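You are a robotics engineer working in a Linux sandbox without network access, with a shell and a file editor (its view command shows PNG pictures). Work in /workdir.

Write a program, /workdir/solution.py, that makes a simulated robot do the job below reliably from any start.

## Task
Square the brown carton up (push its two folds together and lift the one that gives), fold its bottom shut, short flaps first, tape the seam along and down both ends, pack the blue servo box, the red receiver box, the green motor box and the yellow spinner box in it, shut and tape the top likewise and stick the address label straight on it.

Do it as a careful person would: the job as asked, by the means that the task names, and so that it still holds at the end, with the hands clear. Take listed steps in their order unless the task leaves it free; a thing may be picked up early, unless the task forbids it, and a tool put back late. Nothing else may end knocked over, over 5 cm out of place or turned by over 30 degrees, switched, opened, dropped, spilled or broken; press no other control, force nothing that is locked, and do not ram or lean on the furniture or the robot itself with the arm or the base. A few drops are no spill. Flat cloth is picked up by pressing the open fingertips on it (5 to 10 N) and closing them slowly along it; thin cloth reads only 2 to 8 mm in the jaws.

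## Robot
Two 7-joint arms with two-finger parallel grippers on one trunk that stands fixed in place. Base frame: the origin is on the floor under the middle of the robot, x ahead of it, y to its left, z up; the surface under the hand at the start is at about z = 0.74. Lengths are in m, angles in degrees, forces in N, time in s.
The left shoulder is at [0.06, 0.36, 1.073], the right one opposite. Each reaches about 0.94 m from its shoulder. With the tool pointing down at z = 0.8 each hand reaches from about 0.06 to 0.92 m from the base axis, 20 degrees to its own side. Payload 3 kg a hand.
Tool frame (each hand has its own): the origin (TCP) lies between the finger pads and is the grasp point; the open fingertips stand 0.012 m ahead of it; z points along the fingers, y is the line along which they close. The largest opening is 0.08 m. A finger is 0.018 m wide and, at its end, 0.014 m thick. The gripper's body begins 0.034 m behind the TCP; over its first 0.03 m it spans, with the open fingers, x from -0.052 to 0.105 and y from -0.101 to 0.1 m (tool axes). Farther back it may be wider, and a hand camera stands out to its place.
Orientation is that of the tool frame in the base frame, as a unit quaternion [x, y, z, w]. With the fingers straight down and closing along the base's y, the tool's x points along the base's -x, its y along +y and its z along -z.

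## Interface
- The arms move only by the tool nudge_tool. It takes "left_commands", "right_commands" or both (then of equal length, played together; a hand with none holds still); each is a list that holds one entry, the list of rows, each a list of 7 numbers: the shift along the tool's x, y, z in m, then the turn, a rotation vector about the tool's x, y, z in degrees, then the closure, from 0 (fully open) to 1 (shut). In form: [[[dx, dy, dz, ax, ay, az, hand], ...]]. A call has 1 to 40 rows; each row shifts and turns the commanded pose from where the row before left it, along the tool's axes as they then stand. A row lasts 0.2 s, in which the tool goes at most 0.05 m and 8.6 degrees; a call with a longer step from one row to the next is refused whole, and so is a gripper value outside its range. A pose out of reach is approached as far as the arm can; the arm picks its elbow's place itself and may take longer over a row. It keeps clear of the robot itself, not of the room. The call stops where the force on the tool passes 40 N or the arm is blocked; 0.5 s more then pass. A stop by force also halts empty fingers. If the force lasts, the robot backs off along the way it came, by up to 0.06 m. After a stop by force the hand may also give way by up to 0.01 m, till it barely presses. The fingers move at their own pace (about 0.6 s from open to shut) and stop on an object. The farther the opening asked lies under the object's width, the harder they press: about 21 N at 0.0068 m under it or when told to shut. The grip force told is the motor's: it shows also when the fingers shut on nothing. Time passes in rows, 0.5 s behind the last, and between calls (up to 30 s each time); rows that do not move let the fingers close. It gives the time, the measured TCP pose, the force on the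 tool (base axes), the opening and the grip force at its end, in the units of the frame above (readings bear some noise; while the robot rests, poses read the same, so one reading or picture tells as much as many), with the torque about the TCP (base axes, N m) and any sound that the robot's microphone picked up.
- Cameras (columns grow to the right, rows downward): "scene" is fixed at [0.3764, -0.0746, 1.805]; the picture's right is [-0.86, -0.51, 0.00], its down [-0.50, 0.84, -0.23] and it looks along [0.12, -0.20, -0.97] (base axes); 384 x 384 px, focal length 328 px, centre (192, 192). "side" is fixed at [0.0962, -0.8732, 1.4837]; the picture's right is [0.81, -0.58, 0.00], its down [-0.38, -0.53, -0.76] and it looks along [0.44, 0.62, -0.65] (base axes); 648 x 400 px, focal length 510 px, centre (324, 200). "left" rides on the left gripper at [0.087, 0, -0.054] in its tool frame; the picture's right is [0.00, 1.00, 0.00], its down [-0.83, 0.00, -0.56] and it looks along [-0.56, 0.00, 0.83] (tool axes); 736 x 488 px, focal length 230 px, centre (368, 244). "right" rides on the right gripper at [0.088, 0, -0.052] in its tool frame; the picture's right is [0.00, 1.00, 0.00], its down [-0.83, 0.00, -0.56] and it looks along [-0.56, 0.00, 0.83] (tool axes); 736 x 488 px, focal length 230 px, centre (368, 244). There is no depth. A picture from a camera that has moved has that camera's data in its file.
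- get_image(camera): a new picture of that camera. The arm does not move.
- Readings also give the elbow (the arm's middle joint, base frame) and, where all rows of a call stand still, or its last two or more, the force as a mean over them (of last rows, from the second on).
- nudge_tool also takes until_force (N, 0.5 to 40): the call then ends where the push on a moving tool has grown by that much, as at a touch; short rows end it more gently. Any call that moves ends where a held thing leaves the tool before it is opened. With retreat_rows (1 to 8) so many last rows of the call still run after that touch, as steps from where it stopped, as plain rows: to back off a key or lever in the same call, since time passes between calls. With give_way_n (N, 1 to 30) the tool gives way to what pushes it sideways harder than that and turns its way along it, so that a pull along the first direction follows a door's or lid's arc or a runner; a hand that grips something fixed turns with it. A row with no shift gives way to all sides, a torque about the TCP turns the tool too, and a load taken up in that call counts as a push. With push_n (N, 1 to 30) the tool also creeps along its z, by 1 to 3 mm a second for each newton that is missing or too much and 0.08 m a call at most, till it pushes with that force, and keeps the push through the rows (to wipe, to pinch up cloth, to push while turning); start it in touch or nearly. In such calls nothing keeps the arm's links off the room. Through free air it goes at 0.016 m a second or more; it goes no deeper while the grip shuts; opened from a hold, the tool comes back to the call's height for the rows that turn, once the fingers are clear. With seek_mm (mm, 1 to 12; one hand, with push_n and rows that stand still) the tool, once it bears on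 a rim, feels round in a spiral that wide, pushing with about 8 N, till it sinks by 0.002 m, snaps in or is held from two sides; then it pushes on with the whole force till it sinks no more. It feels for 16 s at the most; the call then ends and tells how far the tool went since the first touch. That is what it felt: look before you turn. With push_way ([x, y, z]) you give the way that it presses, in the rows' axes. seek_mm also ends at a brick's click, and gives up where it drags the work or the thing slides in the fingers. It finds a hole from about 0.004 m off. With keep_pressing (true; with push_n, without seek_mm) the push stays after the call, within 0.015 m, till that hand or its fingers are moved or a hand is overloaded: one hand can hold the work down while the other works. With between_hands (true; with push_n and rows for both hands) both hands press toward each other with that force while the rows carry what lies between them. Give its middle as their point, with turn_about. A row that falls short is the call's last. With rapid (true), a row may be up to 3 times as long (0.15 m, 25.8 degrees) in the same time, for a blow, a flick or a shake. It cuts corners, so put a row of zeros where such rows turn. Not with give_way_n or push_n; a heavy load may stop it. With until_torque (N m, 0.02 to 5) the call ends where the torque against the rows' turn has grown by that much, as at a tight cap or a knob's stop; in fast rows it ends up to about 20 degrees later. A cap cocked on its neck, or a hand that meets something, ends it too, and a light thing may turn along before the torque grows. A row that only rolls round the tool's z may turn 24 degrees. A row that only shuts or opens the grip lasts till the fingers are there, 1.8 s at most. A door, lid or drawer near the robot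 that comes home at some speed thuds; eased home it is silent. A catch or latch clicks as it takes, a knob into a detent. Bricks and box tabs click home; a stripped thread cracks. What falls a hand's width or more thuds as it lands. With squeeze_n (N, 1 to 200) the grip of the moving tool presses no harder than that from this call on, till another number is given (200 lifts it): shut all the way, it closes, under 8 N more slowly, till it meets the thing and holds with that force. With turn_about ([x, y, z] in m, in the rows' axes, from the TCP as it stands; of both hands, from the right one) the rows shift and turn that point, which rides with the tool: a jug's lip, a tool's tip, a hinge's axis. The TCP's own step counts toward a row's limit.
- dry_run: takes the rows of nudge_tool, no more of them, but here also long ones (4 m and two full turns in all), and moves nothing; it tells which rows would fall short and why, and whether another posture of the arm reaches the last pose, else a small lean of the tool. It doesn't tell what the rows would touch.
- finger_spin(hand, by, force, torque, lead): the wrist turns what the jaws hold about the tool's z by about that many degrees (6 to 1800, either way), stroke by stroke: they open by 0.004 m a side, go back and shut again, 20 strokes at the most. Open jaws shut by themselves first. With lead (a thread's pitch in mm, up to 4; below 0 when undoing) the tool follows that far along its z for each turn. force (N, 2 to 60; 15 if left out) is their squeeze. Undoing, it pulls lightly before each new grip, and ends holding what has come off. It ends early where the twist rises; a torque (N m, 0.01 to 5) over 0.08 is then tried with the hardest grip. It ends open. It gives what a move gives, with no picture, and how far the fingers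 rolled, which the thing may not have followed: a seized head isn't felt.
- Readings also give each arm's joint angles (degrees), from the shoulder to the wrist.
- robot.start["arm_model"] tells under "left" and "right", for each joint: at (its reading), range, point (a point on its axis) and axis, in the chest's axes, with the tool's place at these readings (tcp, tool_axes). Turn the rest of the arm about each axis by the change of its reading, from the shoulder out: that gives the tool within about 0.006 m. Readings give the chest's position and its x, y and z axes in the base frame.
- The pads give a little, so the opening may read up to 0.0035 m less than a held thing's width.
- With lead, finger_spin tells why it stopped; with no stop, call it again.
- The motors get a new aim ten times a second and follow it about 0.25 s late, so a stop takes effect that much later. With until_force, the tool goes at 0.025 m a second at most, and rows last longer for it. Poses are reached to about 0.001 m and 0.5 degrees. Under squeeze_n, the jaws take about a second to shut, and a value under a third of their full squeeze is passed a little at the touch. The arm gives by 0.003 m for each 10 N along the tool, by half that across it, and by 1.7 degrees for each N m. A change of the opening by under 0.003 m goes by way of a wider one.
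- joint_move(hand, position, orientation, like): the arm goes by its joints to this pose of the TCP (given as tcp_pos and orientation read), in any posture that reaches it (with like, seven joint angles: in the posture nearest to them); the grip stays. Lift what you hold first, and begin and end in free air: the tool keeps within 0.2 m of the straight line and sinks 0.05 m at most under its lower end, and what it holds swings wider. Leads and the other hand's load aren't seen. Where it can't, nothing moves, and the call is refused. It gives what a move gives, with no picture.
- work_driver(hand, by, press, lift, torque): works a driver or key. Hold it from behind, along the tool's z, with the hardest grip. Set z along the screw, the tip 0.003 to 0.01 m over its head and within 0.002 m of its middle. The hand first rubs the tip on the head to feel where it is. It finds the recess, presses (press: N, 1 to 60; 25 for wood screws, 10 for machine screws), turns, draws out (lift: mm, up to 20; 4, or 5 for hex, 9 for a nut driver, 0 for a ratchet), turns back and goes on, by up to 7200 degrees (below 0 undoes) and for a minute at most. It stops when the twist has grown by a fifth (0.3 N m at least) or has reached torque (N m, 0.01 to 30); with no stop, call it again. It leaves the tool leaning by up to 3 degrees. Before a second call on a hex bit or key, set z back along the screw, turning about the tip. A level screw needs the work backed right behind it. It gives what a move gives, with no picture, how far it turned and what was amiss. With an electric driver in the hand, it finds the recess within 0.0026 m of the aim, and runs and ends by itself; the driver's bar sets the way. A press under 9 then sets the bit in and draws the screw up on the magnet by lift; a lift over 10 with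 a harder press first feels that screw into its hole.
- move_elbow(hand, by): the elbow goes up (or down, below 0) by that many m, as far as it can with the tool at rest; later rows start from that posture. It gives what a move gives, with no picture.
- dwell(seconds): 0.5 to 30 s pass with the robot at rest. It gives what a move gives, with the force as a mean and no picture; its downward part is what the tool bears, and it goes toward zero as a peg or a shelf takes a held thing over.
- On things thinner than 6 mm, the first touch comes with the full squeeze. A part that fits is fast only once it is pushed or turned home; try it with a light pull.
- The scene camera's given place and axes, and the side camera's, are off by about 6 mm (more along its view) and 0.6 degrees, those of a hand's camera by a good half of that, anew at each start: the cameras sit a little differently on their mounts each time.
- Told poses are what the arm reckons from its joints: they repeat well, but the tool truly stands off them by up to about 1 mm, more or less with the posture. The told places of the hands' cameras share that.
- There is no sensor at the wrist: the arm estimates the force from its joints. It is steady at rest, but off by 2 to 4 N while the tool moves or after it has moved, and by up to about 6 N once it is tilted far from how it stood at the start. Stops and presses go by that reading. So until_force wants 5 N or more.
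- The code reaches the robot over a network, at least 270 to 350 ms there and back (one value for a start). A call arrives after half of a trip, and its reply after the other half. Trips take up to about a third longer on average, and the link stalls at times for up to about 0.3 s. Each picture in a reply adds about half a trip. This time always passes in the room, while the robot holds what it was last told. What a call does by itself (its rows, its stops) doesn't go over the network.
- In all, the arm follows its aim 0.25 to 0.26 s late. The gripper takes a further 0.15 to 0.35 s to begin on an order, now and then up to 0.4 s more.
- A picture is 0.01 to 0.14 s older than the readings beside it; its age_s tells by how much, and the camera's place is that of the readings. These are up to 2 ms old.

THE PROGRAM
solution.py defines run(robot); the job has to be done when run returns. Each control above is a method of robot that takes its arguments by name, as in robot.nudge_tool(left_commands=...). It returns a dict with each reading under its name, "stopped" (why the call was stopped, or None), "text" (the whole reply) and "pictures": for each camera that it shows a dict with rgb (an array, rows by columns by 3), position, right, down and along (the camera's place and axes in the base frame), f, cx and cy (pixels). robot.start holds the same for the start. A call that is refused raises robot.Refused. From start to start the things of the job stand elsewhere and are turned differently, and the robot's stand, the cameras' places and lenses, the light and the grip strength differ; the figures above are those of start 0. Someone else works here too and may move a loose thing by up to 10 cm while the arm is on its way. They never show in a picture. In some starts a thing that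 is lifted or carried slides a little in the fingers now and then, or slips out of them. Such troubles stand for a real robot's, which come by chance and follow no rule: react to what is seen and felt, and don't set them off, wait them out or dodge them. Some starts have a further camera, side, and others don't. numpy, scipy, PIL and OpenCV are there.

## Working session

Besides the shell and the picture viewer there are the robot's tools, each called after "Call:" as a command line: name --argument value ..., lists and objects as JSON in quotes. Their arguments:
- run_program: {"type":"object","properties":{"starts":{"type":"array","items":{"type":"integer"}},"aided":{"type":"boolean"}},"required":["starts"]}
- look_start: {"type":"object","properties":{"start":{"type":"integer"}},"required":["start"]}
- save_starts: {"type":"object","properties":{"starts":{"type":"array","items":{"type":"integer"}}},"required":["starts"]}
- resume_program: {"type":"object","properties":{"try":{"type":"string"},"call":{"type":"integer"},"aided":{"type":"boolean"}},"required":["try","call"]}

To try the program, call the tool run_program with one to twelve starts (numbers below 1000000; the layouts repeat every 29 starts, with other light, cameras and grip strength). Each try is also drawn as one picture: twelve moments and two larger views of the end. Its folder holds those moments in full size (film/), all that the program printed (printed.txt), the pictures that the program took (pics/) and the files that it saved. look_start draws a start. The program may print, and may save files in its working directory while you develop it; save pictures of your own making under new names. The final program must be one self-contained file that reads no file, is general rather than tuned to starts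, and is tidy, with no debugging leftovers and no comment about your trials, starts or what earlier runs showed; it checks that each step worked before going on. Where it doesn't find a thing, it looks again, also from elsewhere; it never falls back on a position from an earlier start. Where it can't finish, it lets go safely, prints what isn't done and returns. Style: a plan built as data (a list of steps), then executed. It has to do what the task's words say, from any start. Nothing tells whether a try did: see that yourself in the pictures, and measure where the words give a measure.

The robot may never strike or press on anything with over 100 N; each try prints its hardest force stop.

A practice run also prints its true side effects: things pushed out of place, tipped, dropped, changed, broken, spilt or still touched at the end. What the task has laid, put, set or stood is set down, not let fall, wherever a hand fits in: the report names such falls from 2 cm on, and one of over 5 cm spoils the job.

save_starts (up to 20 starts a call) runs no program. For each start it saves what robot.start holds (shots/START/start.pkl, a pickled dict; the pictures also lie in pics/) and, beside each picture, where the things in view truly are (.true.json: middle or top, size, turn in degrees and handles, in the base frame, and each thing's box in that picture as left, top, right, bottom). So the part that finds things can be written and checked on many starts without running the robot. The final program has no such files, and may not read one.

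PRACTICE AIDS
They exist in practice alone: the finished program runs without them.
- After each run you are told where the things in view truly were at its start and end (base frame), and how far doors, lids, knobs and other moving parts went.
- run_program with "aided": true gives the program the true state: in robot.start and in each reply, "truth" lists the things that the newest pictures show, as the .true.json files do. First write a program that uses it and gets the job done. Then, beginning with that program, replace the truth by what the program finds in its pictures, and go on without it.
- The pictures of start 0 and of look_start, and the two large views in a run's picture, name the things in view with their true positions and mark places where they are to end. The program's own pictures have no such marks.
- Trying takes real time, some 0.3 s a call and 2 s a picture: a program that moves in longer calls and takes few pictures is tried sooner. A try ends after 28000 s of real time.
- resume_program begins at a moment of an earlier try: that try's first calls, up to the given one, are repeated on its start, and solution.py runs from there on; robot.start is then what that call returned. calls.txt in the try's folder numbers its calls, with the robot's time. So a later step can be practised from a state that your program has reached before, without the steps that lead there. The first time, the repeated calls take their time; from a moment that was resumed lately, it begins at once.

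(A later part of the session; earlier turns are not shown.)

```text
truly, at the start (base frame, m): brown carton middle [0.668, -0.278, 0.742], turned -92.0 degrees; blue servo box middle [0.594, -0.107, 0.754], turned -112.0 degrees; brown carton inside top [0.623, -0.277, 0.818], turned -92.0 degrees; red receiver box middle [0.701, -0.016, 0.752], turned -179.0 degrees; green motor box middle [0.604, 0.002, 0.76], turned -54.0 degrees; yellow spinner box middle [0.504, -0.127, 0.758], turned 19.0 degrees; address label middle [0.8, -0.074, 0.815], turned -87.0 degrees; yellow polishing cloth middle [0.483, 0.151, 0.763], its own corners [[0.562, 0.175, 0.743], [0.542, 0.101, 0.75], [0.501, 0.096, 0.741], [0.457, 0.234, 0.742]], 22% lying open; brown carton front bottom flap middle [0.579, -0.276, 0.742], turned to 0.0 degrees (shut 90.0, open 0.0); grey sock middle [0.661, 0.13, 0.769], its own corners (two of the hem, then the upper outer ends) [[0.635, 0.095, 0.745], [0.69, 0.147, 0.749], [0.648, 0.166, 0.75], [0.693, 0.171, 0.75]], the middle of its top edge [0.659, 0.091, 0.775], 21% lying open; brown carton left bottom flap middle [0.584, -0.246, 0.748], turned to 0.0 degrees (shut 90.0, open 0.0); brown carton back bottom flap middle [0.574, -0.426, 0.751], turned to 0.0 degrees (shut 90.0, open 0.0); brown carton left wall middle [0.669, -0.248, 0.748], turned to 2.0 degrees (shut 90.0, open 0.0); brown carton back wall middle [0.663, -0.428, 0.751], turned to 178.0 degrees (shut 90.0, open 0.0); brown carton left top flap middle [0.754, -0.251, 0.748], turned to 0.0 degrees (shut 90.0, open 0.0); brown carton front top flap middle [0.757, -0.281, 0.742], turned to 0.0 degrees (shut 90.0, open 0.0)
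truly, at the end (base frame, m): brown carton middle [0.559, -0.226, 0.792], turned -1.0 degrees; blue servo box middle [0.554, -0.27, 0.758], turned -8.0 degrees; red receiver box middle [0.552, -0.335, 0.759], turned 89.0 degrees; green motor box middle [0.553, -0.332, 0.791], turned 89.0 degrees; yellow spinner box middle [0.555, -0.271, 0.79], turned 0.0 degrees; address label middle [0.559, -0.265, 0.846], turned 88.0 degrees; brown carton back top flap middle [0.551, -0.341, 0.843], turned to 90.0 degrees (shut 90.0, open 0.0); brown carton back wall middle [0.55, -0.379, 0.792], turned to 87.6 degrees (shut 90.0, open 0.0); red tape gun middle [0.657, -0.627, 0.769], turned 7.0 degrees; yellow polishing cloth middle [0.483, 0.151, 0.763], its own corners [[0.562, 0.175, 0.743], [0.542, 0.101, 0.75], [0.501, 0.096, 0.741], [0.457, 0.234, 0.742]], 22% lying open; brown carton left top flap middle [0.486, -0.303, 0.839], turned to 90.1 degrees (shut 90.0, open 0.0); brown carton left wall middle [0.448, -0.301, 0.792], turned to 92.4 degrees (shut 90.0, open 0.0); brown carton right top flap middle [0.623, -0.302, 0.839], turned to 90.0 degrees (shut 90.0, open 0.0)
truly, parts that move: brown carton front bottom flap turns from 90 (shut) to 0 (open) degrees: 0 at the start, -0.1 to 90.3 on the way, 90 at the end; brown carton left bottom flap turns from 90 (shut) to 0 (open) degrees: 0 at the start, 0 to 151 on the way, 89.7 at the end; brown carton back bottom flap turns from 90 (shut) to 0 (open) degrees: 0 at the start, 0 to 90.3 on the way, 90 at the end; brown carton left wall turns from 90 (shut) to 0 (open) degrees: 2 at the start, 2 to 135 on the way, 92.4 at the end; brown carton back wall turns from 90 (shut) to 0 (open) degrees: 178 at the start, 45 to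 178 on the way, 87.6 at the end; brown carton left top flap turns from 90 (shut) to 0 (open) degrees: 0 at the start, -77.5 to 152.7 on the way, 90.1 at the end; brown carton front top flap turns from 90 (shut) to 0 (open) degrees: 0 at the start, -124.3 to 90.3 on the way, 90.3 at the end; brown carton back top flap turns from 90 (shut) to 0 (open) degrees: 0 at the start, -119.9 to 90.3 on the way, 90 at the end
While trying to pack the yellow spinner box: the hand met something at the yellow box
While trying to pack the yellow spinner box: the yellow box isn't where it was
While trying to pack the yellow spinner box: the yellow box isn't where it was
The carton is packed, taped and labelled.

start 105: the program ran to its end; ended at 1228 s after 487 calls; force stops 0; side effects: none; picture: runs/089_start105/film.png
truly, at the start (base frame, m): brown carton middle [0.523, -0.261, 0.742], turned -68.0 degrees; blue servo box middle [0.596, -0.025, 0.754], turned -173.0 degrees; brown carton inside top [0.481, -0.277, 0.818], turned -68.0 degrees; red receiver box middle [0.409, -0.006, 0.752], turned -89.0 degrees; green motor box middle [0.7, 0.024, 0.76], turned 16.0 degrees; yellow spinner box middle [0.493, -0.045, 0.758], turned -47.0 degrees; address label middle [0.752, -0.088, 0.815], turned -90.0 degrees; yellow polishing cloth middle [0.383, 0.151, 0.763], its own corners [[0.462, 0.175, 0.743], [0.442, 0.101, 0.75], [0.401, 0.096, 0.741], [0.357, 0.234, 0.742]], 22% lying open; brown carton back bottom flap middle [0.495, -0.433, 0.751], turned to 0.0 degrees (shut 90.0, open 0.0); brown carton right bottom flap middle [0.51, -0.459, 0.744], turned to -0.0 degrees (shut 90.0, open 0.0); grey sock middle [0.561, 0.13, 0.769], its own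 corners (two of the hem, then the upper outer ends) [[0.535, 0.095, 0.745], [0.59, 0.147, 0.749], [0.548, 0.166, 0.75], [0.593, 0.171, 0.75]], the middle of its top edge [0.559, 0.091, 0.775], 21% lying open; brown carton back wall middle [0.578, -0.4, 0.751], turned to 178.0 degrees (shut 90.0, open 0.0); brown carton front bottom flap middle [0.44, -0.293, 0.742], turned to 0.0 degrees (shut 90.0, open 0.0); brown carton left bottom flap middle [0.433, -0.264, 0.748], turned to 0.0 degrees (shut 90.0, open 0.0); brown carton left wall middle [0.512, -0.233, 0.748], turned to 2.0 degrees (shut 90.0, open 0.0); brown carton back top flap middle [0.661, -0.367, 0.751], turned to 0.0 degrees (shut 90.0, open 0.0)
truly, at the end (base frame, m): brown carton middle [0.541, -0.24, 0.792], turned 4.0 degrees; blue servo box middle [0.541, -0.284, 0.758], turned 3.0 degrees; brown carton inside top [0.546, -0.316, 0.748], turned 4.0 degrees; red receiver box middle [0.544, -0.349, 0.759], turned -85.0 degrees; green motor box middle [0.543, -0.354, 0.791], turned 3.0 degrees; yellow spinner box middle [0.539, -0.282, 0.79], turned 101.0 degrees; address label middle [0.543, -0.278, 0.845], turned 94.0 degrees; red tape gun middle [0.594, -0.644, 0.769], turned 0.0 degrees; brown carton back top flap middle [0.542, -0.355, 0.843], turned to 90.0 degrees (shut 90.0, open 0.0); yellow polishing cloth middle [0.383, 0.151, 0.763], its own corners [[0.462, 0.175, 0.743], [0.442, 0.101, 0.75], [0.401, 0.096, 0.741], [0.357, 0.234, 0.742]], 22% lying open; brown carton back wall middle [0.545, -0.394, 0.792], turned to 87.6 degrees (shut 90.0, open 0.0); brown carton left top flap middle [0.475, -0.323, 0.839], turned to 89.9 degrees (shut 90.0, open 0.0); brown carton left wall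 middle [0.436, -0.324, 0.792], turned to 92.4 degrees (shut 90.0, open 0.0); brown carton right top flap middle [0.611, -0.311, 0.839], turned to 89.9 degrees (shut 90.0, open 0.0); red terry cloth middle [0.627, 0.304, 0.76], its own corners [[0.617, 0.329, 0.743], [0.731, 0.328, 0.743], [0.74, 0.3, 0.743], [0.544, 0.37, 0.743]], 26% lying open; brown carton front top flap middle [0.544, -0.278, 0.843], turned to 90.2 degrees (shut 90.0, open 0.0)
truly, parts that move: brown carton back bottom flap turns from 90 (shut) to 0 (open) degrees: 0 at the start, 0 to 90.3 on the way, 90 at the end; brown carton right bottom flap turns from 90 (shut) to 0 (open) degrees: -0 at the start, -0 to 151.1 on the way, 89.7 at the end; brown carton back wall turns from 90 (shut) to 0 (open) degrees: 178 at the start, 45 to 178 on the way, 87.6 at the end; brown carton front bottom flap turns from 90 (shut) to 0 (open) degrees: 0 at the start, 0 to 90.3 on the way, 90 at the end; brown carton left bottom flap turns from 90 (shut) to 0 (open) degrees: 0 at the start, 0 to 150.7 on the way, 89.7 at the end; brown carton left wall turns from 90 (shut) to 0 (open) degrees: 2 at the start, 2 to 135 on the way, 92.4 at the end; brown carton back top flap turns from 90 (shut) to 0 (open) degrees: 0 at the start, -120 to 90.3 on the way, 90 at the end; brown carton left top flap turns from 90 (shut) to 0 (open) degrees: 0 at the start, -76.5 to 151.3 on the way, 89.9 at the end
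While trying to bring the flat carton into reach: the flat carton didn't follow the fingers
While trying to spread the top's long flaps: the carton seems to have moved
The carton is packed, taped and labelled.

start 107: the program ran to its end; ended at 1029 s after 403 calls; force stops 0; side effects: none; picture: runs/089_start107/film.png
truly, at the start (base frame, m): brown carton middle [0.545, -0.295, 0.742], turned -87.0 degrees; blue servo box middle [0.683, -0.099, 0.754], turned -169.0 degrees; brown carton inside top [0.5, -0.298, 0.818], turned -87.0 degrees; red receiver box middle [0.576, -0.142, 0.752], turned -155.0 degrees; green motor box middle [0.603, -0.037, 0.76], turned -35.0 degrees; yellow spinner box middle [0.721, 0.029, 0.758], turned -121.0 degrees; address label middle [0.793, -0.144, 0.815], turned -90.0 degrees; brown carton back bottom flap middle [0.464, -0.45, 0.751], turned to 0.0 degrees (shut 90.0, open 0.0); brown carton front bottom flap middle [0.456, -0.3, 0.742], turned to 0.0 degrees (shut 90.0, open 0.0); brown carton left bottom flap middle [0.458, -0.27, 0.748], turned to 0.0 degrees (shut 90.0, open 0.0); brown carton right bottom flap middle [0.47, -0.48, 0.744], turned to -0.0 degrees (shut 90.0, open 0.0); brown carton back wall middle [0.553, -0.445, 0.751], turned to 178.0 degrees (shut 90.0, open 0.0); yellow polishing cloth middle [0.433, 0.151, 0.763], its own corners [[0.512, 0.175, 0.743], [0.492, 0.101, 0.75], [0.451, 0.096, 0.741], [0.407, 0.234, 0.742]], 22% lying open; brown carton left wall middle [0.543, -0.265, 0.748], turned to 2.0 degrees (shut 90.0, open 0.0); brown carton right wall middle [0.555, -0.475, 0.744], turned to 2.0 degrees (shut 90.0, open 0.0); grey sock middle [0.611, 0.13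, 0.769], its own corners (two of the hem, then the upper outer ends) [[0.585, 0.095, 0.745], [0.64, 0.147, 0.749], [0.598, 0.166, 0.75], [0.643, 0.171, 0.75]], the middle of its top edge [0.609, 0.091, 0.775], 21% lying open
truly, at the end (base frame, m): brown carton middle [0.55, -0.227, 0.793], turned -2.0 degrees; blue servo box middle [0.547, -0.269, 0.758], turned 87.0 degrees; brown carton inside top [0.548, -0.304, 0.748], turned -2.0 degrees; red receiver box middle [0.542, -0.338, 0.755], turned 178.0 degrees; green motor box middle [0.543, -0.335, 0.787], turned -2.0 degrees; yellow spinner box middle [0.545, -0.27, 0.79], turned 179.0 degrees; address label middle [0.551, -0.269, 0.845], turned 87.0 degrees; brown carton back top flap middle [0.54, -0.343, 0.843], turned to 90.0 degrees (shut 90.0, open 0.0); red tape gun middle [0.639, -0.657, 0.769], turned 10.0 degrees; brown carton back wall middle [0.539, -0.381, 0.792], turned to 87.7 degrees (shut 90.0, open 0.0); yellow polishing cloth middle [0.433, 0.151, 0.763], its own corners [[0.512, 0.175, 0.743], [0.492, 0.101, 0.75], [0.451, 0.096, 0.741], [0.407, 0.234, 0.742]], 22% lying open; brown carton left top flap middle [0.476, -0.304, 0.839], turned to 90.0 degrees (shut 90.0, open 0.0); brown carton right top flap middle [0.614, -0.305, 0.839], turned to 90.0 degrees (shut 90.0, open 0.0); brown carton left wall middle [0.438, -0.301, 0.792], turned to 92.3 degrees (shut 90.0, open 0.0); brown carton front top flap middle [0.549, -0.266, 0.843], turned to 90.3 degrees (shut 90.0, open 0.0)
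truly, parts that move: brown carton back bottom flap turns from 90 (shut) to 0 (open) degrees: 0 at the start, 0 to 90.3 on the way, 90 at the end; brown carton front bottom flap turns from 90 (shut) to 0 (open) degrees: 0 at the start, -0.1 to 90.3 on the way, 90 at the end; brown carton left bottom flap turns from 90 (shut) to 0 (open) degrees: 0 at the start, 0 to 150.2 on the way, 89.7 at the end; brown carton right bottom flap turns from 90 (shut) to 0 (open) degrees: -0 at the start, -0 to 151.4 on the way, 89.7 at the end; brown carton back wall turns from 90 (shut) to 0 (open) degrees: 178 at the start, 45 to 178 on the way, 87.7 at the end; brown carton left wall turns from 90 (shut) to 0 (open) degrees: 2 at the start, 2 to 135 on the way, 92.3 at the end; brown carton right wall turns from 90 (shut) to 0 (open) degrees: 2 at the start, 2 to 135 on the way, 92.3 at the end; brown carton back top flap turns from 90 (shut) to 0 (open) degrees: 0 at the start, -120.7 to 90.3 on the way, 90 at the end
The carton is packed, taped and labelled.

start 108: the program ran to its end; ended at 1349 s after 597 calls; force stops 0; side effects: none; picture: runs/089_start108/film.png
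truly, at the start (base frame, m): brown carton middle [0.497, -0.212, 0.742], turned -104.0 degrees; blue servo box middle [0.637, -0.096, 0.754], turned -17.0 degrees; brown carton inside top [0.453, -0.201, 0.818], turned -104.0 degrees; red receiver box middle [0.615, 0.005, 0.752], turned 126.0 degrees; green motor box middle [0.492, -0.033, 0.76], turned 83.0 degrees; yellow spinner box middle [0.771, 0.012, 0.758], turned -148.0 degrees; address label middle [0.756, -0.114, 0.815], turned -82.0 degrees; grey sock middle [0.561, 0.13, 0.769], its own corners (two of the hem, then the upper outer ends) [[0.535, 0.095, 0.745], [0.59, 0.147, 0.749], [0.548, 0.166, 0.75], [0.593, 0.171, 0.75]], the middle of its top edge [0.559, 0.091, 0.775], 21% lying open; brown carton back wall middle [0.46, -0.357, 0.751], turned to 178.0 degrees (shut 90.0, open 0.0); brown carton back top flap middle [0.546, -0.379, 0.751], turned to 0.0 degrees (shut 90.0, open 0.0); brown carton right wall middle [0.452, -0.387, 0.744], turned to 2.0 degrees (shut 90.0, open 0.0); brown carton right top flap middle [0.535, -0.407, 0.744], turned to -0.0 degrees (shut 90.0, open 0.0); grey sock middle [0.705, 0.126, 0.771], its own corners (two of the hem, then the upper outer ends) [[0.659, 0.146, 0.743], [0.695, 0.106, 0.754], [0.713, 0.134, 0.741], [0.73, 0.181, 0.742]], the middle of its top edge [0.713, 0.139, 0.83], 22% lying open; brown carton back bottom flap middle [0.374, -0.335, 0.751], turned to 0.0 degrees (shut 90.0, open 0.0); brown carton right bottom flap middle [0.37, -0.366, 0.744], turned to -0.0 degrees (shut 90.0, open 0.0); yellow polishing cloth middle [0.383, 0.151, 0.763], its own corners [[0.462, 0.175, 0.743], [0.442, 0.101, 0.75], [0.401, 0.096, 0.741], [0.357, 0.234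, 0.742]], 22% lying open
truly, at the end (base frame, m): brown carton middle [0.561, -0.366, 0.792], turned -13.0 degrees; blue servo box middle [0.549, -0.396, 0.758], turned 167.0 degrees; brown carton inside top [0.544, -0.441, 0.748], turned -13.0 degrees; red receiver box middle [0.55, -0.403, 0.784], turned -13.0 degrees; green motor box middle [0.533, -0.471, 0.764], turned 76.0 degrees; yellow spinner box middle [0.548, -0.412, 0.814], turned -13.0 degrees; address label middle [0.756, -0.114, 0.815], turned -82.0 degrees; brown carton back top flap middle [0.513, -0.549, 0.858], turned to -68.5 degrees (shut 90.0, open 0.0); brown carton left top flap middle [0.414, -0.41, 0.869], turned to -39.1 degrees (shut 90.0, open 0.0); brown carton back wall middle [0.521, -0.515, 0.793], turned to 87.6 degrees (shut 90.0, open 0.0); brown carton right top flap middle [0.652, -0.465, 0.877], turned to -10.0 degrees (shut 90.0, open 0.0); brown carton left wall middle [0.437, -0.417, 0.793], turned to 92.4 degrees (shut 90.0, open 0.0); red tape gun middle [0.626, -0.668, 0.769], turned 10.0 degrees; yellow polishing cloth middle [0.383, 0.151, 0.763], its own corners [[0.462, 0.175, 0.743], [0.442, 0.101, 0.75], [0.401, 0.096, 0.741], [0.357, 0.234, 0.742]], 22% lying open; brown carton back bottom flap middle [0.529, -0.478, 0.742], turned to 89.7 degrees (shut 90.0, open 0.0); brown carton right wall middle [0.645, -0.464, 0.793], turned to 92.4 degrees (shut 90.0, open 0.0)
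truly, parts that move: brown carton back wall turns from 90 (shut) to 0 (open) degrees: 178 at the start, 45 to 178 on the way, 87.6 at the end; brown carton back top flap turns from 90 (shut) to 0 (open) degrees: 0 at the start, -122.7 to 1.4 on the way, -68.5 at the end; brown carton right wall turns from 90 (shut) to 0 (open) degrees: 2 at the start, 2 to 135 on the way, 92.4 at the end; brown carton right top flap turns from 90 (shut) to 0 (open) degrees: -0 at the start, -25.1 to -0 on the way, -10 at the end; brown carton back bottom flap turns from 90 (shut) to 0 (open) degrees: 0 at the start, 0 to 90.3 on the way, 89.7 at the end; brown carton right bottom flap turns from 90 (shut) to 0 (open) degrees: -0 at the start, -0 to 150.8 on the way, 89.8 at the end; brown carton left wall turns from 90 (shut) to 0 (open) degrees: 2 at the start, 2 to 135 on the way, 92.4 at the end; brown carton left bottom flap turns from 90 (shut) to 0 (open) degrees: 0 at the start, 0 to 149.3 on the way, 89.8 at the end
While trying to pack the blue servo box: the carton seems to have moved
While trying to pack the blue servo box: the blue box isn't where it was
While trying to pack the red receiver box: stopped in row 17 (right hand): the held thing left the tool; the commanded pose is now the measured one
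While trying to pack the red receiver box: the carton seems to have moved
While trying to fold the top's short flaps: left hand out of reach, approached as far as the arm can: row 3 (row 3: the arm is stretched; short by 0.016 m and 0.0 degrees)
While trying to fold the top's short flaps: left hand out of reach, approached as far as the arm can: row 4 (row 4: the arm is stretched; short by 0.009 m and 0.0 degrees)
While trying to fold the top's short flaps: left hand out of reach, approached as far as the arm can: row 5 (row 5: the arm is stretched; short by 0.017 m and 0.0 degrees)
While trying to fold the top's short flaps: left hand out of reach, approached as far as the arm can: row 3 (row 3: the arm is stretched; short by 0.016 m and 0.0 degrees)
While trying to fold the top's short flaps: left hand out of reach, approached as far as the arm can: row 4 (row 4: the arm is stretched; short by 0.017 m and 0.0 degrees)
While trying to fold the top's short flaps: left hand out of reach, approached as far as the arm can: row 3 (row 3: the arm is stretched; short by 0.008 m and 0.0 degrees)
While trying to fold the top's short flaps: left hand out of reach, approached as far as the arm can: row 4 (row 4: the arm is stretched; short by 0.016 m and 0.0 degrees)
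Not done: fold the top's short flaps; fold the top's long flaps; tape the top; take the label; stick the label on; press it on; leave the tape gun in its place; clear the hands

start 110: the program ran to its end; ended at 1265 s after 485 calls; force stops 0; side effects: none; picture: runs/089_start110/film.png
truly, at the start (base frame, m): brown carton middle [0.499, -0.297, 0.742], turned -79.0 degrees; blue servo box middle [0.434, -0.108, 0.754], turned -172.0 degrees; brown carton inside top [0.455, -0.305, 0.818], turned -79.0 degrees; red receiver box middle [0.601, -0.004, 0.752], turned -130.0 degrees; green motor box middle [0.55, -0.13, 0.76], turned 85.0 degrees; yellow spinner box middle [0.642, -0.137, 0.758], turned -81.0 degrees; address label middle [0.743, -0.144, 0.815], turned -90.0 degrees; grey sock middle [0.561, 0.13, 0.769], its own corners (two of the hem, then the upper outer ends) [[0.535, 0.095, 0.745], [0.59, 0.147, 0.749], [0.548, 0.166, 0.75], [0.593, 0.171, 0.75]], the middle of its top edge [0.559, 0.091, 0.775], 21% lying open; grey sock middle [0.705, 0.126, 0.771], its own corners (two of the hem, then the upper outer ends) [[0.659, 0.146, 0.743], [0.695, 0.106, 0.754], [0.713, 0.134, 0.741], [0.73, 0.181, 0.742]], the middle of its top edge [0.713, 0.139, 0.83], 22% lying open; brown carton back bottom flap middle [0.44, -0.46, 0.751], turned to 0.0 degrees (shut 90.0, open 0.0); brown carton front bottom flap middle [0.412, -0.313, 0.742], turned to 0.0 degrees (shut 90.0, open 0.0); brown carton back wall middle [0.527, -0.444, 0.751], turned to 178.0 degrees (shut 90.0, open 0.0); yellow polishing cloth middle [0.383, 0.151, 0.763], its own corners [[0.462, 0.175, 0.743], [0.442, 0.101, 0.75], [0.401, 0.096, 0.741],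 [0.357, 0.234, 0.742]], 22% lying open; brown carton left bottom flap middle [0.41, -0.283, 0.748], turned to 0.0 degrees (shut 90.0, open 0.0); label feeder middle [0.769, -0.144, 0.777], turned -90.0 degrees; brown carton left wall middle [0.493, -0.267, 0.748], turned to 2.0 degrees (shut 90.0, open 0.0)
truly, at the end (base frame, m): brown carton middle [0.548, -0.238, 0.793], turned 1.0 degrees; blue servo box middle [0.544, -0.282, 0.758], turned 1.0 degrees; brown carton inside top [0.55, -0.315, 0.748], turned 1.0 degrees; red receiver box middle [0.546, -0.352, 0.755], turned 2.0 degrees; green motor box middle [0.545, -0.346, 0.787], turned 91.0 degrees; yellow spinner box middle [0.544, -0.284, 0.79], turned 1.0 degrees; address label middle [0.552, -0.278, 0.845], turned 91.0 degrees; red tape gun middle [0.585, -0.663, 0.769], turned 9.0 degrees; brown carton back top flap middle [0.545, -0.354, 0.843], turned to 90.0 degrees (shut 90.0, open 0.0); yellow polishing cloth middle [0.383, 0.151, 0.763], its own corners [[0.462, 0.175, 0.743], [0.442, 0.101, 0.75], [0.401, 0.096, 0.741], [0.357, 0.234, 0.742]], 22% lying open; brown carton back wall middle [0.545, -0.392, 0.792], turned to 87.7 degrees (shut 90.0, open 0.0); brown carton left top flap middle [0.478, -0.318, 0.839], turned to 89.9 degrees (shut 90.0, open 0.0); brown carton left wall middle [0.44, -0.318, 0.792], turned to 92.3 degrees (shut 90.0, open 0.0); brown carton right top flap middle [0.615, -0.312, 0.839], turned to 89.9 degrees (shut 90.0, open 0.0); red terry cloth middle [0.627, 0.304, 0.76], its own corners [[0.617, 0.329, 0.743], [0.731, 0.328, 0.743], [0.74, 0.3, 0.743], [0.544, 0.37, 0.743]], 26% lying open; brown carton front top flap middle [0.549, -0.276, 0.843], turned to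 90.2 degrees (shut 90.0, open 0.0)
truly, parts that move: brown carton back bottom flap turns from 90 (shut) to 0 (open) degrees: 0 at the start, 0 to 90.3 on the way, 89.9 at the end; brown carton front bottom flap turns from 90 (shut) to 0 (open) degrees: 0 at the start, 0 to 90.3 on the way, 89.9 at the end; brown carton back wall turns from 90 (shut) to 0 (open) degrees: 178 at the start, 45 to 178 on the way, 87.7 at the end; brown carton left bottom flap turns from 90 (shut) to 0 (open) degrees: 0 at the start, 0 to 150.7 on the way, 89.7 at the end; brown carton left wall turns from 90 (shut) to 0 (open) degrees: 2 at the start, 2 to 135 on the way, 92.3 at the end; brown carton back top flap turns from 90 (shut) to 0 (open) degrees: 0 at the start, -120.8 to 90.3 on the way, 90 at the end; brown carton left top flap turns from 90 (shut) to 0 (open) degrees: 0 at the start, -76.8 to 151.1 on the way, 89.9 at the end; brown carton right wall turns from 90 (shut) to 0 (open) degrees: 2 at the start, 2 to 135 on the way, 92.3 at the end
While trying to square it up: the carton isn't square
The carton is packed, taped and labelled.

start 111: the program ran to its end; ended at 1323 s after 514 calls; force stops 0; side effects: none; picture: runs/089_start111/film.png
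truly, at the start (base frame, m): brown carton middle [0.562, -0.268, 0.742], turned -59.0 degrees; blue servo box middle [0.418, -0.131, 0.754], turned 16.0 degrees; brown carton inside top [0.524, -0.291, 0.818], turned -59.0 degrees; red receiver box middle [0.423, -0.044, 0.752], turned -101.0 degrees; green motor box middle [0.565, -0.051, 0.76], turned -100.0 degrees; yellow spinner box middle [0.666, -0.053, 0.758], turned -101.0 degrees; address label middle [0.76, -0.143, 0.815], turned -88.0 degrees; grey sock middle [0.561, 0.13, 0.769], its own corners (two of the hem, then the upper outer ends) [[0.535, 0.094, 0.745], [0.59, 0.146, 0.749], [0.548, 0.165, 0.75], [0.593, 0.171, 0.75]], the middle of its top edge [0.559, 0.091, 0.775], 21% lying open; yellow polishing cloth middle [0.383, 0.151, 0.763], its own corners [[0.463, 0.175, 0.743], [0.442, 0.101, 0.75], [0.402, 0.095, 0.741], [0.357, 0.234, 0.742]], 22% lying open; grey sock middle [0.705, 0.125, 0.771], its own corners (two of the hem, then the upper outer ends) [[0.659, 0.146, 0.743], [0.695, 0.106, 0.754], [0.713, 0.134, 0.741], [0.73, 0.18, 0.742]], the middle of its top edge [0.713, 0.138, 0.83], 22% lying open; brown carton left bottom flap middle [0.474, -0.286, 0.748], turned to 0.0 degrees (shut 90.0, open 0.0); brown carton front bottom flap middle [0.486, -0.314, 0.742], turned to 0.0 degrees (shut 90.0, open 0.0); brown carton back bottom flap middle [0.564, -0.443, 0.751], turned to 0.0 degrees (shut 90.0, open 0.0); red terry cloth middle [0.627, 0.303, 0.76], its own corners [[0.617, 0.329, 0.743], [0.731, 0.328, 0.743], [0.74, 0.3, 0.743], [0.545, 0.37, 0.743]], 26% lying open; brown carton left wall middle [0.547, -0.243, 0.748], turned to 2.0 degrees (shut 90.0, open 0.0); brown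 carton right bottom flap middle [0.583, -0.466, 0.744], turned to -0.0 degrees (shut 90.0, open 0.0)
truly, at the end (base frame, m): brown carton middle [0.551, -0.234, 0.793], turned 1.0 degrees; blue servo box middle [0.547, -0.273, 0.758], turned -179.0 degrees; brown carton inside top [0.552, -0.311, 0.748], turned 1.0 degrees; red receiver box middle [0.55, -0.346, 0.755], turned -179.0 degrees; green motor box middle [0.55, -0.342, 0.787], turned -89.0 degrees; yellow spinner box middle [0.547, -0.279, 0.79], turned 2.0 degrees; address label middle [0.552, -0.273, 0.845], turned 90.0 degrees; red tape gun middle [0.566, -0.694, 0.769], turned 2.0 degrees; brown carton back top flap middle [0.546, -0.35, 0.843], turned to 90.0 degrees (shut 90.0, open 0.0); yellow polishing cloth middle [0.383, 0.151, 0.763], its own corners [[0.463, 0.175, 0.743], [0.442, 0.101, 0.75], [0.402, 0.095, 0.741], [0.357, 0.234, 0.742]], 22% lying open; brown carton back wall middle [0.547, -0.388, 0.792], turned to 87.7 degrees (shut 90.0, open 0.0); brown carton left top flap middle [0.48, -0.314, 0.839], turned to 89.9 degrees (shut 90.0, open 0.0); brown carton left wall middle [0.442, -0.313, 0.792], turned to 92.3 degrees (shut 90.0, open 0.0); brown carton right top flap middle [0.617, -0.308, 0.839], turned to 89.9 degrees (shut 90.0, open 0.0); red terry cloth middle [0.627, 0.303, 0.76], its own corners [[0.617, 0.329, 0.743], [0.731, 0.328, 0.743], [0.74, 0.3, 0.743], [0.545, 0.37, 0.743]], 26% lying open; brown carton front top flap middle [0.551, -0.272, 0.843], turned to 90.3 degrees (shut 90.0, open 0.0)
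truly, parts that move: brown carton left bottom flap turns from 90 (shut) to 0 (open) degrees: 0 at the start, 0 to 150.3 on the way, 89.7 at the end; brown carton front bottom flap turns from 90 (shut) to 0 (open) degrees: 0 at the start, 0 to 90.3 on the way, 90 at the end; brown carton back bottom flap turns from 90 (shut) to 0 (open) degrees: 0 at the start, 0 to 90.3 on the way, 89.9 at the end; brown carton left wall turns from 90 (shut) to 0 (open) degrees: 2 at the start, 2 to 135 on the way, 92.3 at the end; brown carton right bottom flap turns from 90 (shut) to 0 (open) degrees: -0 at the start, -0 to 152.2 on the way, 89.7 at the end; brown carton back wall turns from 90 (shut) to 0 (open) degrees: 178 at the start, 45 to 178 on the way, 87.7 at the end; brown carton left top flap turns from 90 (shut) to 0 (open) degrees: 0 at the start, -73.9 to 150 on the way, 89.9 at the end; brown carton back top flap turns from 90 (shut) to 0 (open) degrees: 0 at the start, -120.5 to 90.3 on the way, 90 at the end
While trying to bring the flat carton into reach: the flat carton didn't follow the fingers
While trying to bring the flat carton into reach: the flat carton didn't follow the fingers
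While trying to pack the red receiver box: stopped in row 1 (right hand): the held thing left the tool; the commanded pose is now the measured one
The carton is packed, taped and labelled.

start 113: the program ran to its end; ended at 1226 s after 495 calls; force stops 0; side effects: none; picture: runs/089_start113/film.png
truly, at the start (base frame, m): brown carton middle [0.526, -0.308, 0.742], turned -86.0 degrees; blue servo box middle [0.592, 0.007, 0.754], turned 124.0 degrees; brown carton inside top [0.482, -0.311, 0.818], turned -86.0 degrees; red receiver box middle [0.537, -0.09, 0.752], turned -36.0 degrees; green motor box middle [0.45, -0.122, 0.76], turned 152.0 degrees; yellow spinner box middle [0.807, -0.049, 0.758], turned -94.0 degrees; address label middle [0.646, -0.113, 0.815], turned -85.0 degrees; brown carton left bottom flap middle [0.44, -0.283, 0.748], turned to 0.0 degrees (shut 90.0, open 0.0); brown carton front bottom flap middle [0.438, -0.314, 0.742], turned to 0.0 degrees (shut 90.0, open 0.0); brown carton back bottom flap middle [0.447, -0.463, 0.751], turned to 0.0 degrees (shut 90.0, open 0.0); brown carton left wall middle [0.525, -0.278, 0.748], turned to 2.0 degrees (shut 90.0, open 0.0); brown carton back wall middle [0.536, -0.458, 0.751], turned to 178.0 degrees (shut 90.0, open 0.0); brown carton right bottom flap middle [0.453, -0.493, 0.744], turned to -0.0 degrees (shut 90.0, open 0.0); brown carton right wall middle [0.538, -0.488, 0.744], turned to 2.0 degrees (shut 90.0, open 0.0); yellow polishing cloth middle [0.383, 0.151, 0.763], its own corners [[0.462, 0.175, 0.743], [0.442, 0.101, 0.75], [0.401, 0.096, 0.741], [0.357, 0.234, 0.742]], 22% lying open; brown carton left top flap middle [0.609, -0.273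, 0.748], turned to 0.0 degrees (shut 90.0, open 0.0)
truly, at the end (base frame, m): brown carton middle [0.473, -0.203, 0.794], turned 11.0 degrees; blue servo box middle [0.48, -0.244, 0.759], turned -80.0 degrees; brown carton inside top [0.488, -0.277, 0.749], turned 11.0 degrees; red receiver box middle [0.493, -0.31, 0.758], turned -75.0 degrees; green motor box middle [0.487, -0.312, 0.789], turned -169.0 degrees; yellow spinner box middle [0.48, -0.248, 0.791], turned 11.0 degrees; address label middle [0.646, -0.113, 0.815], turned -85.0 degrees; brown carton back top flap middle [0.504, -0.39, 0.857], turned to -67.5 degrees (shut 90.0, open 0.0); red tape gun middle [0.564, -0.663, 0.769], turned 10.0 degrees; yellow polishing cloth middle [0.383, 0.151, 0.763], its own corners [[0.462, 0.175, 0.743], [0.442, 0.101, 0.75], [0.401, 0.096, 0.741], [0.357, 0.234, 0.742]], 22% lying open; brown carton left top flap middle [0.355, -0.304, 0.868], turned to -42.2 degrees (shut 90.0, open 0.0); brown carton back wall middle [0.497, -0.354, 0.792], turned to 87.6 degrees (shut 90.0, open 0.0); red terry cloth middle [0.627, 0.304, 0.76], its own corners [[0.617, 0.329, 0.743], [0.731, 0.328, 0.743], [0.74, 0.3, 0.743], [0.544, 0.37, 0.743]], 26% lying open; brown carton left wall middle [0.38, -0.3, 0.793], turned to 92.4 degrees (shut 90.0, open 0.0); grey sock middle [0.561, 0.13, 0.769], its own corners (two of the hem, then the upper outer ends) [[0.535, 0.095, 0.745], [0.59, 0.147, 0.749], [0.548, 0.166, 0.75], [0.593, 0.171, 0.75]], the middle of its top edge [0.559, 0.091, 0.775], 21% lying open; brown carton right top flap middle [0.597, -0.257, 0.878], turned to -10.3 degrees (shut 90.0, open 0.0)
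truly, parts that move: brown carton left bottom flap turns from 90 (shut) to 0 (open) degrees: 0 at the start, 0 to 149.3 on the way, 89.7 at the end; brown carton front bottom flap turns from 90 (shut) to 0 (open) degrees: 0 at the start, 0 to 90.3 on the way, 89.8 at the end; brown carton back bottom flap turns from 90 (shut) to 0 (open) degrees: 0 at the start, 0 to 90.3 on the way, 89.3 at the end; brown carton left wall turns from 90 (shut) to 0 (open) degrees: 2 at the start, 2 to 135 on the way, 92.4 at the end; brown carton back wall turns from 90 (shut) to 0 (open) degrees: 178 at the start, 45 to 178 on the way, 87.6 at the end; brown carton right bottom flap turns from 90 (shut) to 0 (open) degrees: -0 at the start, -0 to 151.5 on the way, 89.7 at the end; brown carton right wall turns from 90 (shut) to 0 (open) degrees: 2 at the start, 2 to 135 on the way, 92.4 at the end; brown carton left top flap turns from 90 (shut) to 0 (open) degrees: 0 at the start, -80.4 to 0 on the way, -42.2 at the end
While trying to fold the top's short flaps: right hand out of reach, approached as far as the arm can: row 2 (row 2: joint 2, 4 at its end (1 is at the shoulder); short by 0.02 m and 0.0 degrees)
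While trying to fold the top's short flaps: right hand out of reach, approached as far as the arm can: row 2 (row 2: joint 2, 4 at its end (1 is at the shoulder); short by 0.02 m and 0.0 degrees)
While trying to fold the top's short flaps: right hand out of reach, approached as far as the arm can: row 2 (row 2: joint 2, 4 at its end (1 is at the shoulder); short by 0.021 m and 0.0 degrees)
While trying to fold the top's short flaps: right hand out of reach, approached as far as the arm can: row 1 (row 1: joint 2, 4 at its end (1 is at the shoulder); short by 0.009 m and 0.0 degrees)
While trying to fold the top's short flaps: right hand out of reach, approached as far as the arm can: row 1 (row 1: joint 2, 4 at its end (1 is at the shoulder); short by 0.011 m and 0.0 degrees)
While trying to fold the top's short flaps: right hand out of reach, approached as far as the arm can: row 1 (row 1: joint 2, 4 at its end (1 is at the shoulder); short by 0.009 m and 0.0 degrees)
While trying to fold the top's short flaps: right hand out of reach, approached as far as the arm can: row 1 (row 1: joint 2, 4 at its end (1 is at the shoulder); short by 0.01 m and 0.0 degrees)
Not done: fold the top's short flaps; fold the top's long flaps; tape the top; take the label; stick the label on; press it on; leave the tape gun in its place; clear the hands

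start 115: the program ran to its end; ended at 1140 s after 434 calls; force stops 0; side effects: none; picture: runs/089_start115/film.png
truly, at the start (base frame, m): brown carton middle [0.638, -0.269, 0.742], turned -90.0 degrees; blue servo box middle [0.767, -0.002, 0.754], turned 7.0 degrees; brown carton inside top [0.594, -0.269, 0.818], turned -90.0 degrees; red receiver box middle [0.514, -0.059, 0.752], turned -3.0 degrees; green motor box middle [0.666, -0.013, 0.76], turned 85.0 degrees; yellow spinner box middle [0.746, -0.085, 0.758], turned 54.0 degrees; address label middle [0.843, -0.144, 0.815], turned -90.0 degrees; yellow polishing cloth middle [0.483, 0.151, 0.763], its own corners [[0.562, 0.175, 0.743], [0.542, 0.101, 0.75], [0.501, 0.096, 0.741], [0.457, 0.234, 0.742]], 22% lying open; grey sock middle [0.661, 0.13, 0.769], its own corners (two of the hem, then the upper outer ends) [[0.635, 0.095, 0.745], [0.69, 0.147, 0.749], [0.648, 0.166, 0.75], [0.693, 0.171, 0.75]], the middle of its top edge [0.659, 0.091, 0.775], 21% lying open; brown carton front bottom flap middle [0.549, -0.269, 0.742], turned to 0.0 degrees (shut 90.0, open 0.0); brown carton left bottom flap middle [0.553, -0.239, 0.748], turned to 0.0 degrees (shut 90.0, open 0.0); brown carton back bottom flap middle [0.549, -0.419, 0.751], turned to 0.0 degrees (shut 90.0, open 0.0); brown carton right bottom flap middle [0.553, -0.449, 0.744], turned to -0.0 degrees (shut 90.0, open 0.0); brown carton left wall middle [0.638, -0.239, 0.748], turned to 2.0 degrees (shut 90.0, open 0.0); brown carton back wall middle [0.638, -0.419, 0.751], turned to 178.0 degrees (shut 90.0, open 0.0); brown carton right wall middle [0.638, -0.449, 0.744], turned to 2.0 degrees (shut 90.0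, open 0.0)
truly, at the end (base frame, m): brown carton middle [0.559, -0.23, 0.792], turned -1.0 degrees; blue servo box middle [0.556, -0.271, 0.758], turned 87.0 degrees; brown carton inside top [0.558, -0.307, 0.748], turned -1.0 degrees; red receiver box middle [0.552, -0.343, 0.755], turned -1.0 degrees; green motor box middle [0.551, -0.338, 0.787], turned 90.0 degrees; yellow spinner box middle [0.555, -0.274, 0.79], turned 178.0 degrees; address label middle [0.559, -0.271, 0.845], turned 88.0 degrees; brown carton back top flap middle [0.55, -0.345, 0.843], turned to 89.9 degrees (shut 90.0, open 0.0); brown carton back wall middle [0.549, -0.383, 0.792], turned to 87.7 degrees (shut 90.0, open 0.0); brown carton left top flap middle [0.486, -0.306, 0.839], turned to 89.9 degrees (shut 90.0, open 0.0); yellow polishing cloth middle [0.483, 0.151, 0.763], its own corners [[0.562, 0.175, 0.743], [0.542, 0.101, 0.75], [0.501, 0.096, 0.741], [0.457, 0.234, 0.742]], 22% lying open; red tape gun middle [0.681, -0.661, 0.769], turned 9.0 degrees; brown carton left wall middle [0.448, -0.304, 0.792], turned to 92.3 degrees (shut 90.0, open 0.0); brown carton right top flap middle [0.623, -0.307, 0.839], turned to 89.9 degrees (shut 90.0, open 0.0); brown carton front top flap middle [0.559, -0.268, 0.843], turned to 90.2 degrees (shut 90.0, open 0.0)
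truly, parts that move: brown carton front bottom flap turns from 90 (shut) to 0 (open) degrees: 0 at the start, 0 to 90.3 on the way, 90 at the end; brown carton left bottom flap turns from 90 (shut) to 0 (open) degrees: 0 at the start, 0 to 152.1 on the way, 89.7 at the end; brown carton back bottom flap turns from 90 (shut) to 0 (open) degrees: 0 at the start, 0 to 90.3 on the way, 90 at the end; brown carton right bottom flap turns from 90 (shut) to 0 (open) degrees: -0 at the start, -0 to 150.3 on the way, 89.7 at the end; brown carton left wall turns from 90 (shut) to 0 (open) degrees: 2 at the start, 2 to 135 on the way, 92.3 at the end; brown carton back wall turns from 90 (shut) to 0 (open) degrees: 178 at the start, 45 to 178 on the way, 87.7 at the end; brown carton right wall turns from 90 (shut) to 0 (open) degrees: 2 at the start, 2 to 135 on the way, 92.3 at the end; brown carton right top flap turns from 90 (shut) to 0 (open) degrees: -0 at the start, -22.9 to 150.5 on the way, 89.9 at the end
While trying to pack the yellow spinner box: the yellow box doesn't stand where it was put
The carton is packed, taped and labelled.
```

```bash
cd /tmp/w; Q=1 ./c 089 101 2 14 6 330
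```

```text
[390] nudge tape:1917 t1012 |R 748,-315,978 F4,-2,-2 w23.1 q-10,49,-6,81,85,103,70 ## C[544,-229,792 y-1 t90] red[539,-345,755 y180 t0] gun[751,-298,929 y147 t100] 
[391] nudge tape:1917 t1017 |R 747,-315,1000 F5,-2,-2 w23.2 q-10,46,-6,82,85,103,71 ## gun[750,-298,951 y148 t99] 
[393] nudge tape:1917 t1025 |R 684,-314,1042 F2,-2,3 w22.0 q-11,32,-6,100,82,104,52 ## gun[697,-298,993 y118 t100] 
[395] nudge tape:1917 t1028 |R 672,-314,1042 F2,-1,12 w22.0 q-11,31,-6,102,82,104,49 ## gun[686,-297,994 y109 t100] 
[397] nudge tape:1917 t1031 |R 639,-313,1045 F2,-1,5 w22.0 q-12,26,-6,110,80,104,42 ## gun[657,-297,999 y86 t100] 
[399] nudge tape:1917 t1034 |R 591,-311,1048 F3,-2,12 w22.0 q-10,15,-8,121,74,96,37 ## gun[613,-298,1002 y47 t96] 
[400] nudge tape:1918 t1036 |L 475,-219,924 F-0,-4,-0 w23.9 q63,30,-10,111,-12,10,26 ## Bt=42 gun[613,-298,1002 y50 t96] 
[401] nudge tape:1920 t1039 |L 537,-236,869 F0,-1,3 w0.0 q1,68,56,97,-28,7,-45
[402] nudge tape:1921 t1041 |L 538,-237,859 F-1,1,14 w0.0 q1,70,55,97,-28,7,-45
[404] nudge tape:1922 t1044 |R 544,-310,1049 F1,-3,7 w22.0 q-10,8,-9,130,72,96,33 ## gun[567,-297,1003 y39 t96] 
[406] nudge tape:1922 t1046 |R 492,-308,1049 F2,-2,10 w22.0 q-10,-3,-9,140,68,90,29 ## gun[518,-300,1004 y3 t91] 
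[408] nudge tape:1922 t1052 |R 366,-306,1038 F2,-1,-2 w22.0 q-12,-24,-16,164,63,87,10 ## C[544,-230,792 y-1 t90] Ft=87 gun[405,-299,1003 y-1 t90] 
[410] nudge tape:1922 t1058 |R 298,-306,995 F2,-1,-1 w22.0 q-70,-30,34,174,68,109,-27 <right hand out of reach, approached as far as the arm can: row 23 (row 23: the arm would meet the robot's body; short by 0.004 m and 1.0 degrees)> ## Ft=85 gun[347,-298,975 y0 t90] 
[411] nudge tape:1922 t1059 |R 299,-306,995 F2,-1,-1 w22.0 q-70,-30,34,174,68,109,-27 <right hand out of reach, approached as far as the arm can: row 1 (row 1: the arm would meet the robot's body; short by 0.007 m and 3.0 degrees)>
   TROUBLE OutOfReach("right hand out of reach, approached as far as the arm can: row 1 (row 1: the arm would meet the robot's body; short by 0.007 m and 3.0 deg
   peak 16 
==== 99 find the things again after call 411 cpu 66
[412] nudge let_go:2010 t1061 |L 538,-236,860 F-3,-1,15 w0.0 q1,69,55,97,-28,7,-45 |R 299,-306,995 F2,-1,-2 w22.0 q-70,-30,34,174,68,109,-27 ## red[539,-345,755 y179 t0] 
[413] nudge draw_off:2001 t1064 |L 539,-235,866 F-2,-2,4 w12.2 q1,69,56,97,-28,7,-45 ## blu[538,-271,757 y180 t0] C[542,-232,792 y0 t90] Ft=49 Rt=89 gre[537,-340,787 y90 t0] red[537,-347,755 y-180 t0] yel[538,-274,789 y175 t0] 
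[414] nudge draw_off:2003 t1065 |L 538,-218,885 F-0,-2,2 w12.0 q-3,66,57,101,-28,7,-44 ## Ft=40 Rt=88 
[415] nudge draw_off:2004 t1071 |L 350,351,1099 F1,-3,-1 w12.0 q-133,62,145,155,-31,84,33
```

```bash
cd /tmp/w; ./c 089 108 1 14 30 260 | cut -c1-260
```

```text
   SEE 546,-310 y-2.3 a-41,-10,-69,-74 sk-3 q0.78 err 0.0,-2.2 y-0.3 true -39,-10,-69,-70
   peak 14 
==== 14 pack the blue servo box after call 198 cpu 33
[199] nudge pick:1484 t538 |L 351,350,1099 F-1,0,0 w80.1 |R 603,-86,831 F-1,0,-1 w80.1 ## C[551,-237,792 y-2 t90] Ft=-82 
[200] get_i home_in:1472 ## Ft=-83 
   FIT blue 639,-98 342.5 q1.00 d -1,-0 -0.1
[201] nudge home_in:1475 t540 |R 624,-93,792 F0,-0,-0 w80.1 ## C[560,-251,791 y-9 t77] Ft=-98 
   FIT blue 639,-98 342.1 q0.73 d 0,0 -0.4
[203] nudge home_in:1475 t542 |R 639,-97,766 F-1,1,-2 w80.1 ## C[562,-267,782 y-16 t53] Ft=-82 
[204] nudge pick:1487 t544 |R 640,-98,767 F0,-0,-1 w58.1 ## blu[639,-96,754 y-17 t1] C[562,-269,781 y-16 t52] Ft=-80 
[205] nudge pick:1491 t546 |R 620,-92,806 F0,-1,-2 w58.3 ## blu[619,-90,793 y-17 t1] C[553,-298,793 y-16 t90] Ft=-70 
[206] nudge bring:1497 t551 |R 586,-180,982 F0,-0,-1 w58.3 ## blu[593,-174,974 y-133 t45] C[553,-297,792 y-16 t90] 
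[207] nudge bring:1497 t556 |R 547,-278,1000 F0,-2,-2 w58.3 ## blu[547,-278,988 y89 t8] Bt=-68 
   FIT card 548,-309 -11.2 q0.06 d 2,1 -8.9
   TROUBLE Trouble('the carton seems to have moved')
   peak 3 
==== 99 find the things again after call 208 cpu 34
[209] nudge let_go:2010 t558 |L 351,350,1099 F0,1,-0 w80.1 |R 547,-278,1000 F-0,-1,1 w58.3 ## blu[547,-278,988 y88 t8] 
[210] nudge draw_off:2003 t560 |L 350,350,1139 F1,1,-2 w80.1
[211] nudge draw_off:2004 t563 |L 351,350,1099 F0,2,-1 w80.1
[212] joint draw_off:2004 t564 |L 350,350,1100 F0,3,-2 w80.1 |R 547,-278,1000 F0,-1,-0 w58.3
[213] nudge put_back:1512 t570 |R 597,-179,1008 F-1,-2,-3 w58.3 ## blu[603,-172,1000 y-125 t45] 
[214] nudge put_back:1512 t575 |R 638,-98,807 F0,-0,-3 w58.3 ## blu[637,-96,795 y-18 t0] 
[215] nudge set_down:1503 t576 |R 639,-97,792 F1,-1,-3 w58.3 ## blu[637,-96,780 y-18 t0] 
[216] nudge set_down:1504 t579 |R 638,-97,766 F0,-1,-0 w58.3 STOP stopped in row 6 (right hand): the force on the tool changed by as much as was asked ## blu[637,-96,754 y-18 t0] 
[217] nudge set_down:1506 t581 |R 638,-97,766 F-0,-1,-0 w70.2
[218] nudge set_down:1508 t582 |R 638,-98,826 F0,-0,-4 w70.2
[219] nudge draw_off:2003 t584 |R 627,-94,863 F0,-1,-3 w70.2
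[220] nudge draw_off:2004 t590 |R 451,-621,1099 F0,-2,-2 w70.2
[221] joint draw_off:2004 t591 |L 350,350,1100 F1,3,-0 w80.1 |R 450,-620,1100 F1,-2,-1 w70.2
[222] nudge see_carton:1449 t597 |L 484,-198,1048 F1,3,-0 w80.1 |R 573,-420,1048 F1,-2,-1 w80.1
   SEE 529,-372 y-15.9 a-39,-11,-68,-72 sk-2 q0.80 err -0.4,-1.9 y0.1 true -39,-10,-68,-70
[225] nudge take_stock:1415 t603 |L 534,0,1098 F0,2,0 w80.1 |R 521,-500,1089 F0,-2,-1 w80.1
[228] nudge take_stock:1415 t608 |L 500,18,1008 F2,1,-2 w80.1 |R 529,-573,1004 F-0,-1,-1 w80.1
[231] nudge take_stock:1415 t612 |L 630,23,1000 F0,4,1 w80.1 |R 648,-568,996 F0,-4,-2 w80.1
[234] nudge take_stock:1415 t616 |L 660,39,1074 F-0,2,-1 w80.1 |R 580,-571,1071 F1,-2,-2 w80.1
[237] nudge look_over:1397 t623 |L 581,-119,977 F0,3,-1 w80.1 |R 450,-620,1100 F2,-1,-1 w80.1
[239] nudge look_over:1397 t626 |L 582,-74,977 F-1,3,0 w80.1 |R 450,-620,1100 F1,-1,-1 w80.1
   STOCK front 0.350 mat 0.066 leaflet 0.812 carton 529,-372,-16 gun 774,-695,10 [0.    0.    0.769] feeder 758,-116,8 blue 639,-96,162 h28 z740 red 617,5,127 h24 z740 green 494,-34,84 h40 z740 yellow 773,10,30 h36 z740
   peak 4 
==== 14 pack the blue servo box after call 240 cpu 37
[241] nudge pick:1484 t634 |L 349,350,1099 F1,3,-2 w80.1 |R 612,-87,837 F0,-1,-2 w80.1
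   FIT blue 638,-97 162.6 q0.87 d -2,-1 0.4
[243] nudge home_in:1475 t636 |R 627,-93,795 F-1,-0,-2 w80.1 ## blu[598,-134,754 y-19 t0] 
[244] get_i home_in:1472 ## blu[583,-148,754 y-19 t0] 
```

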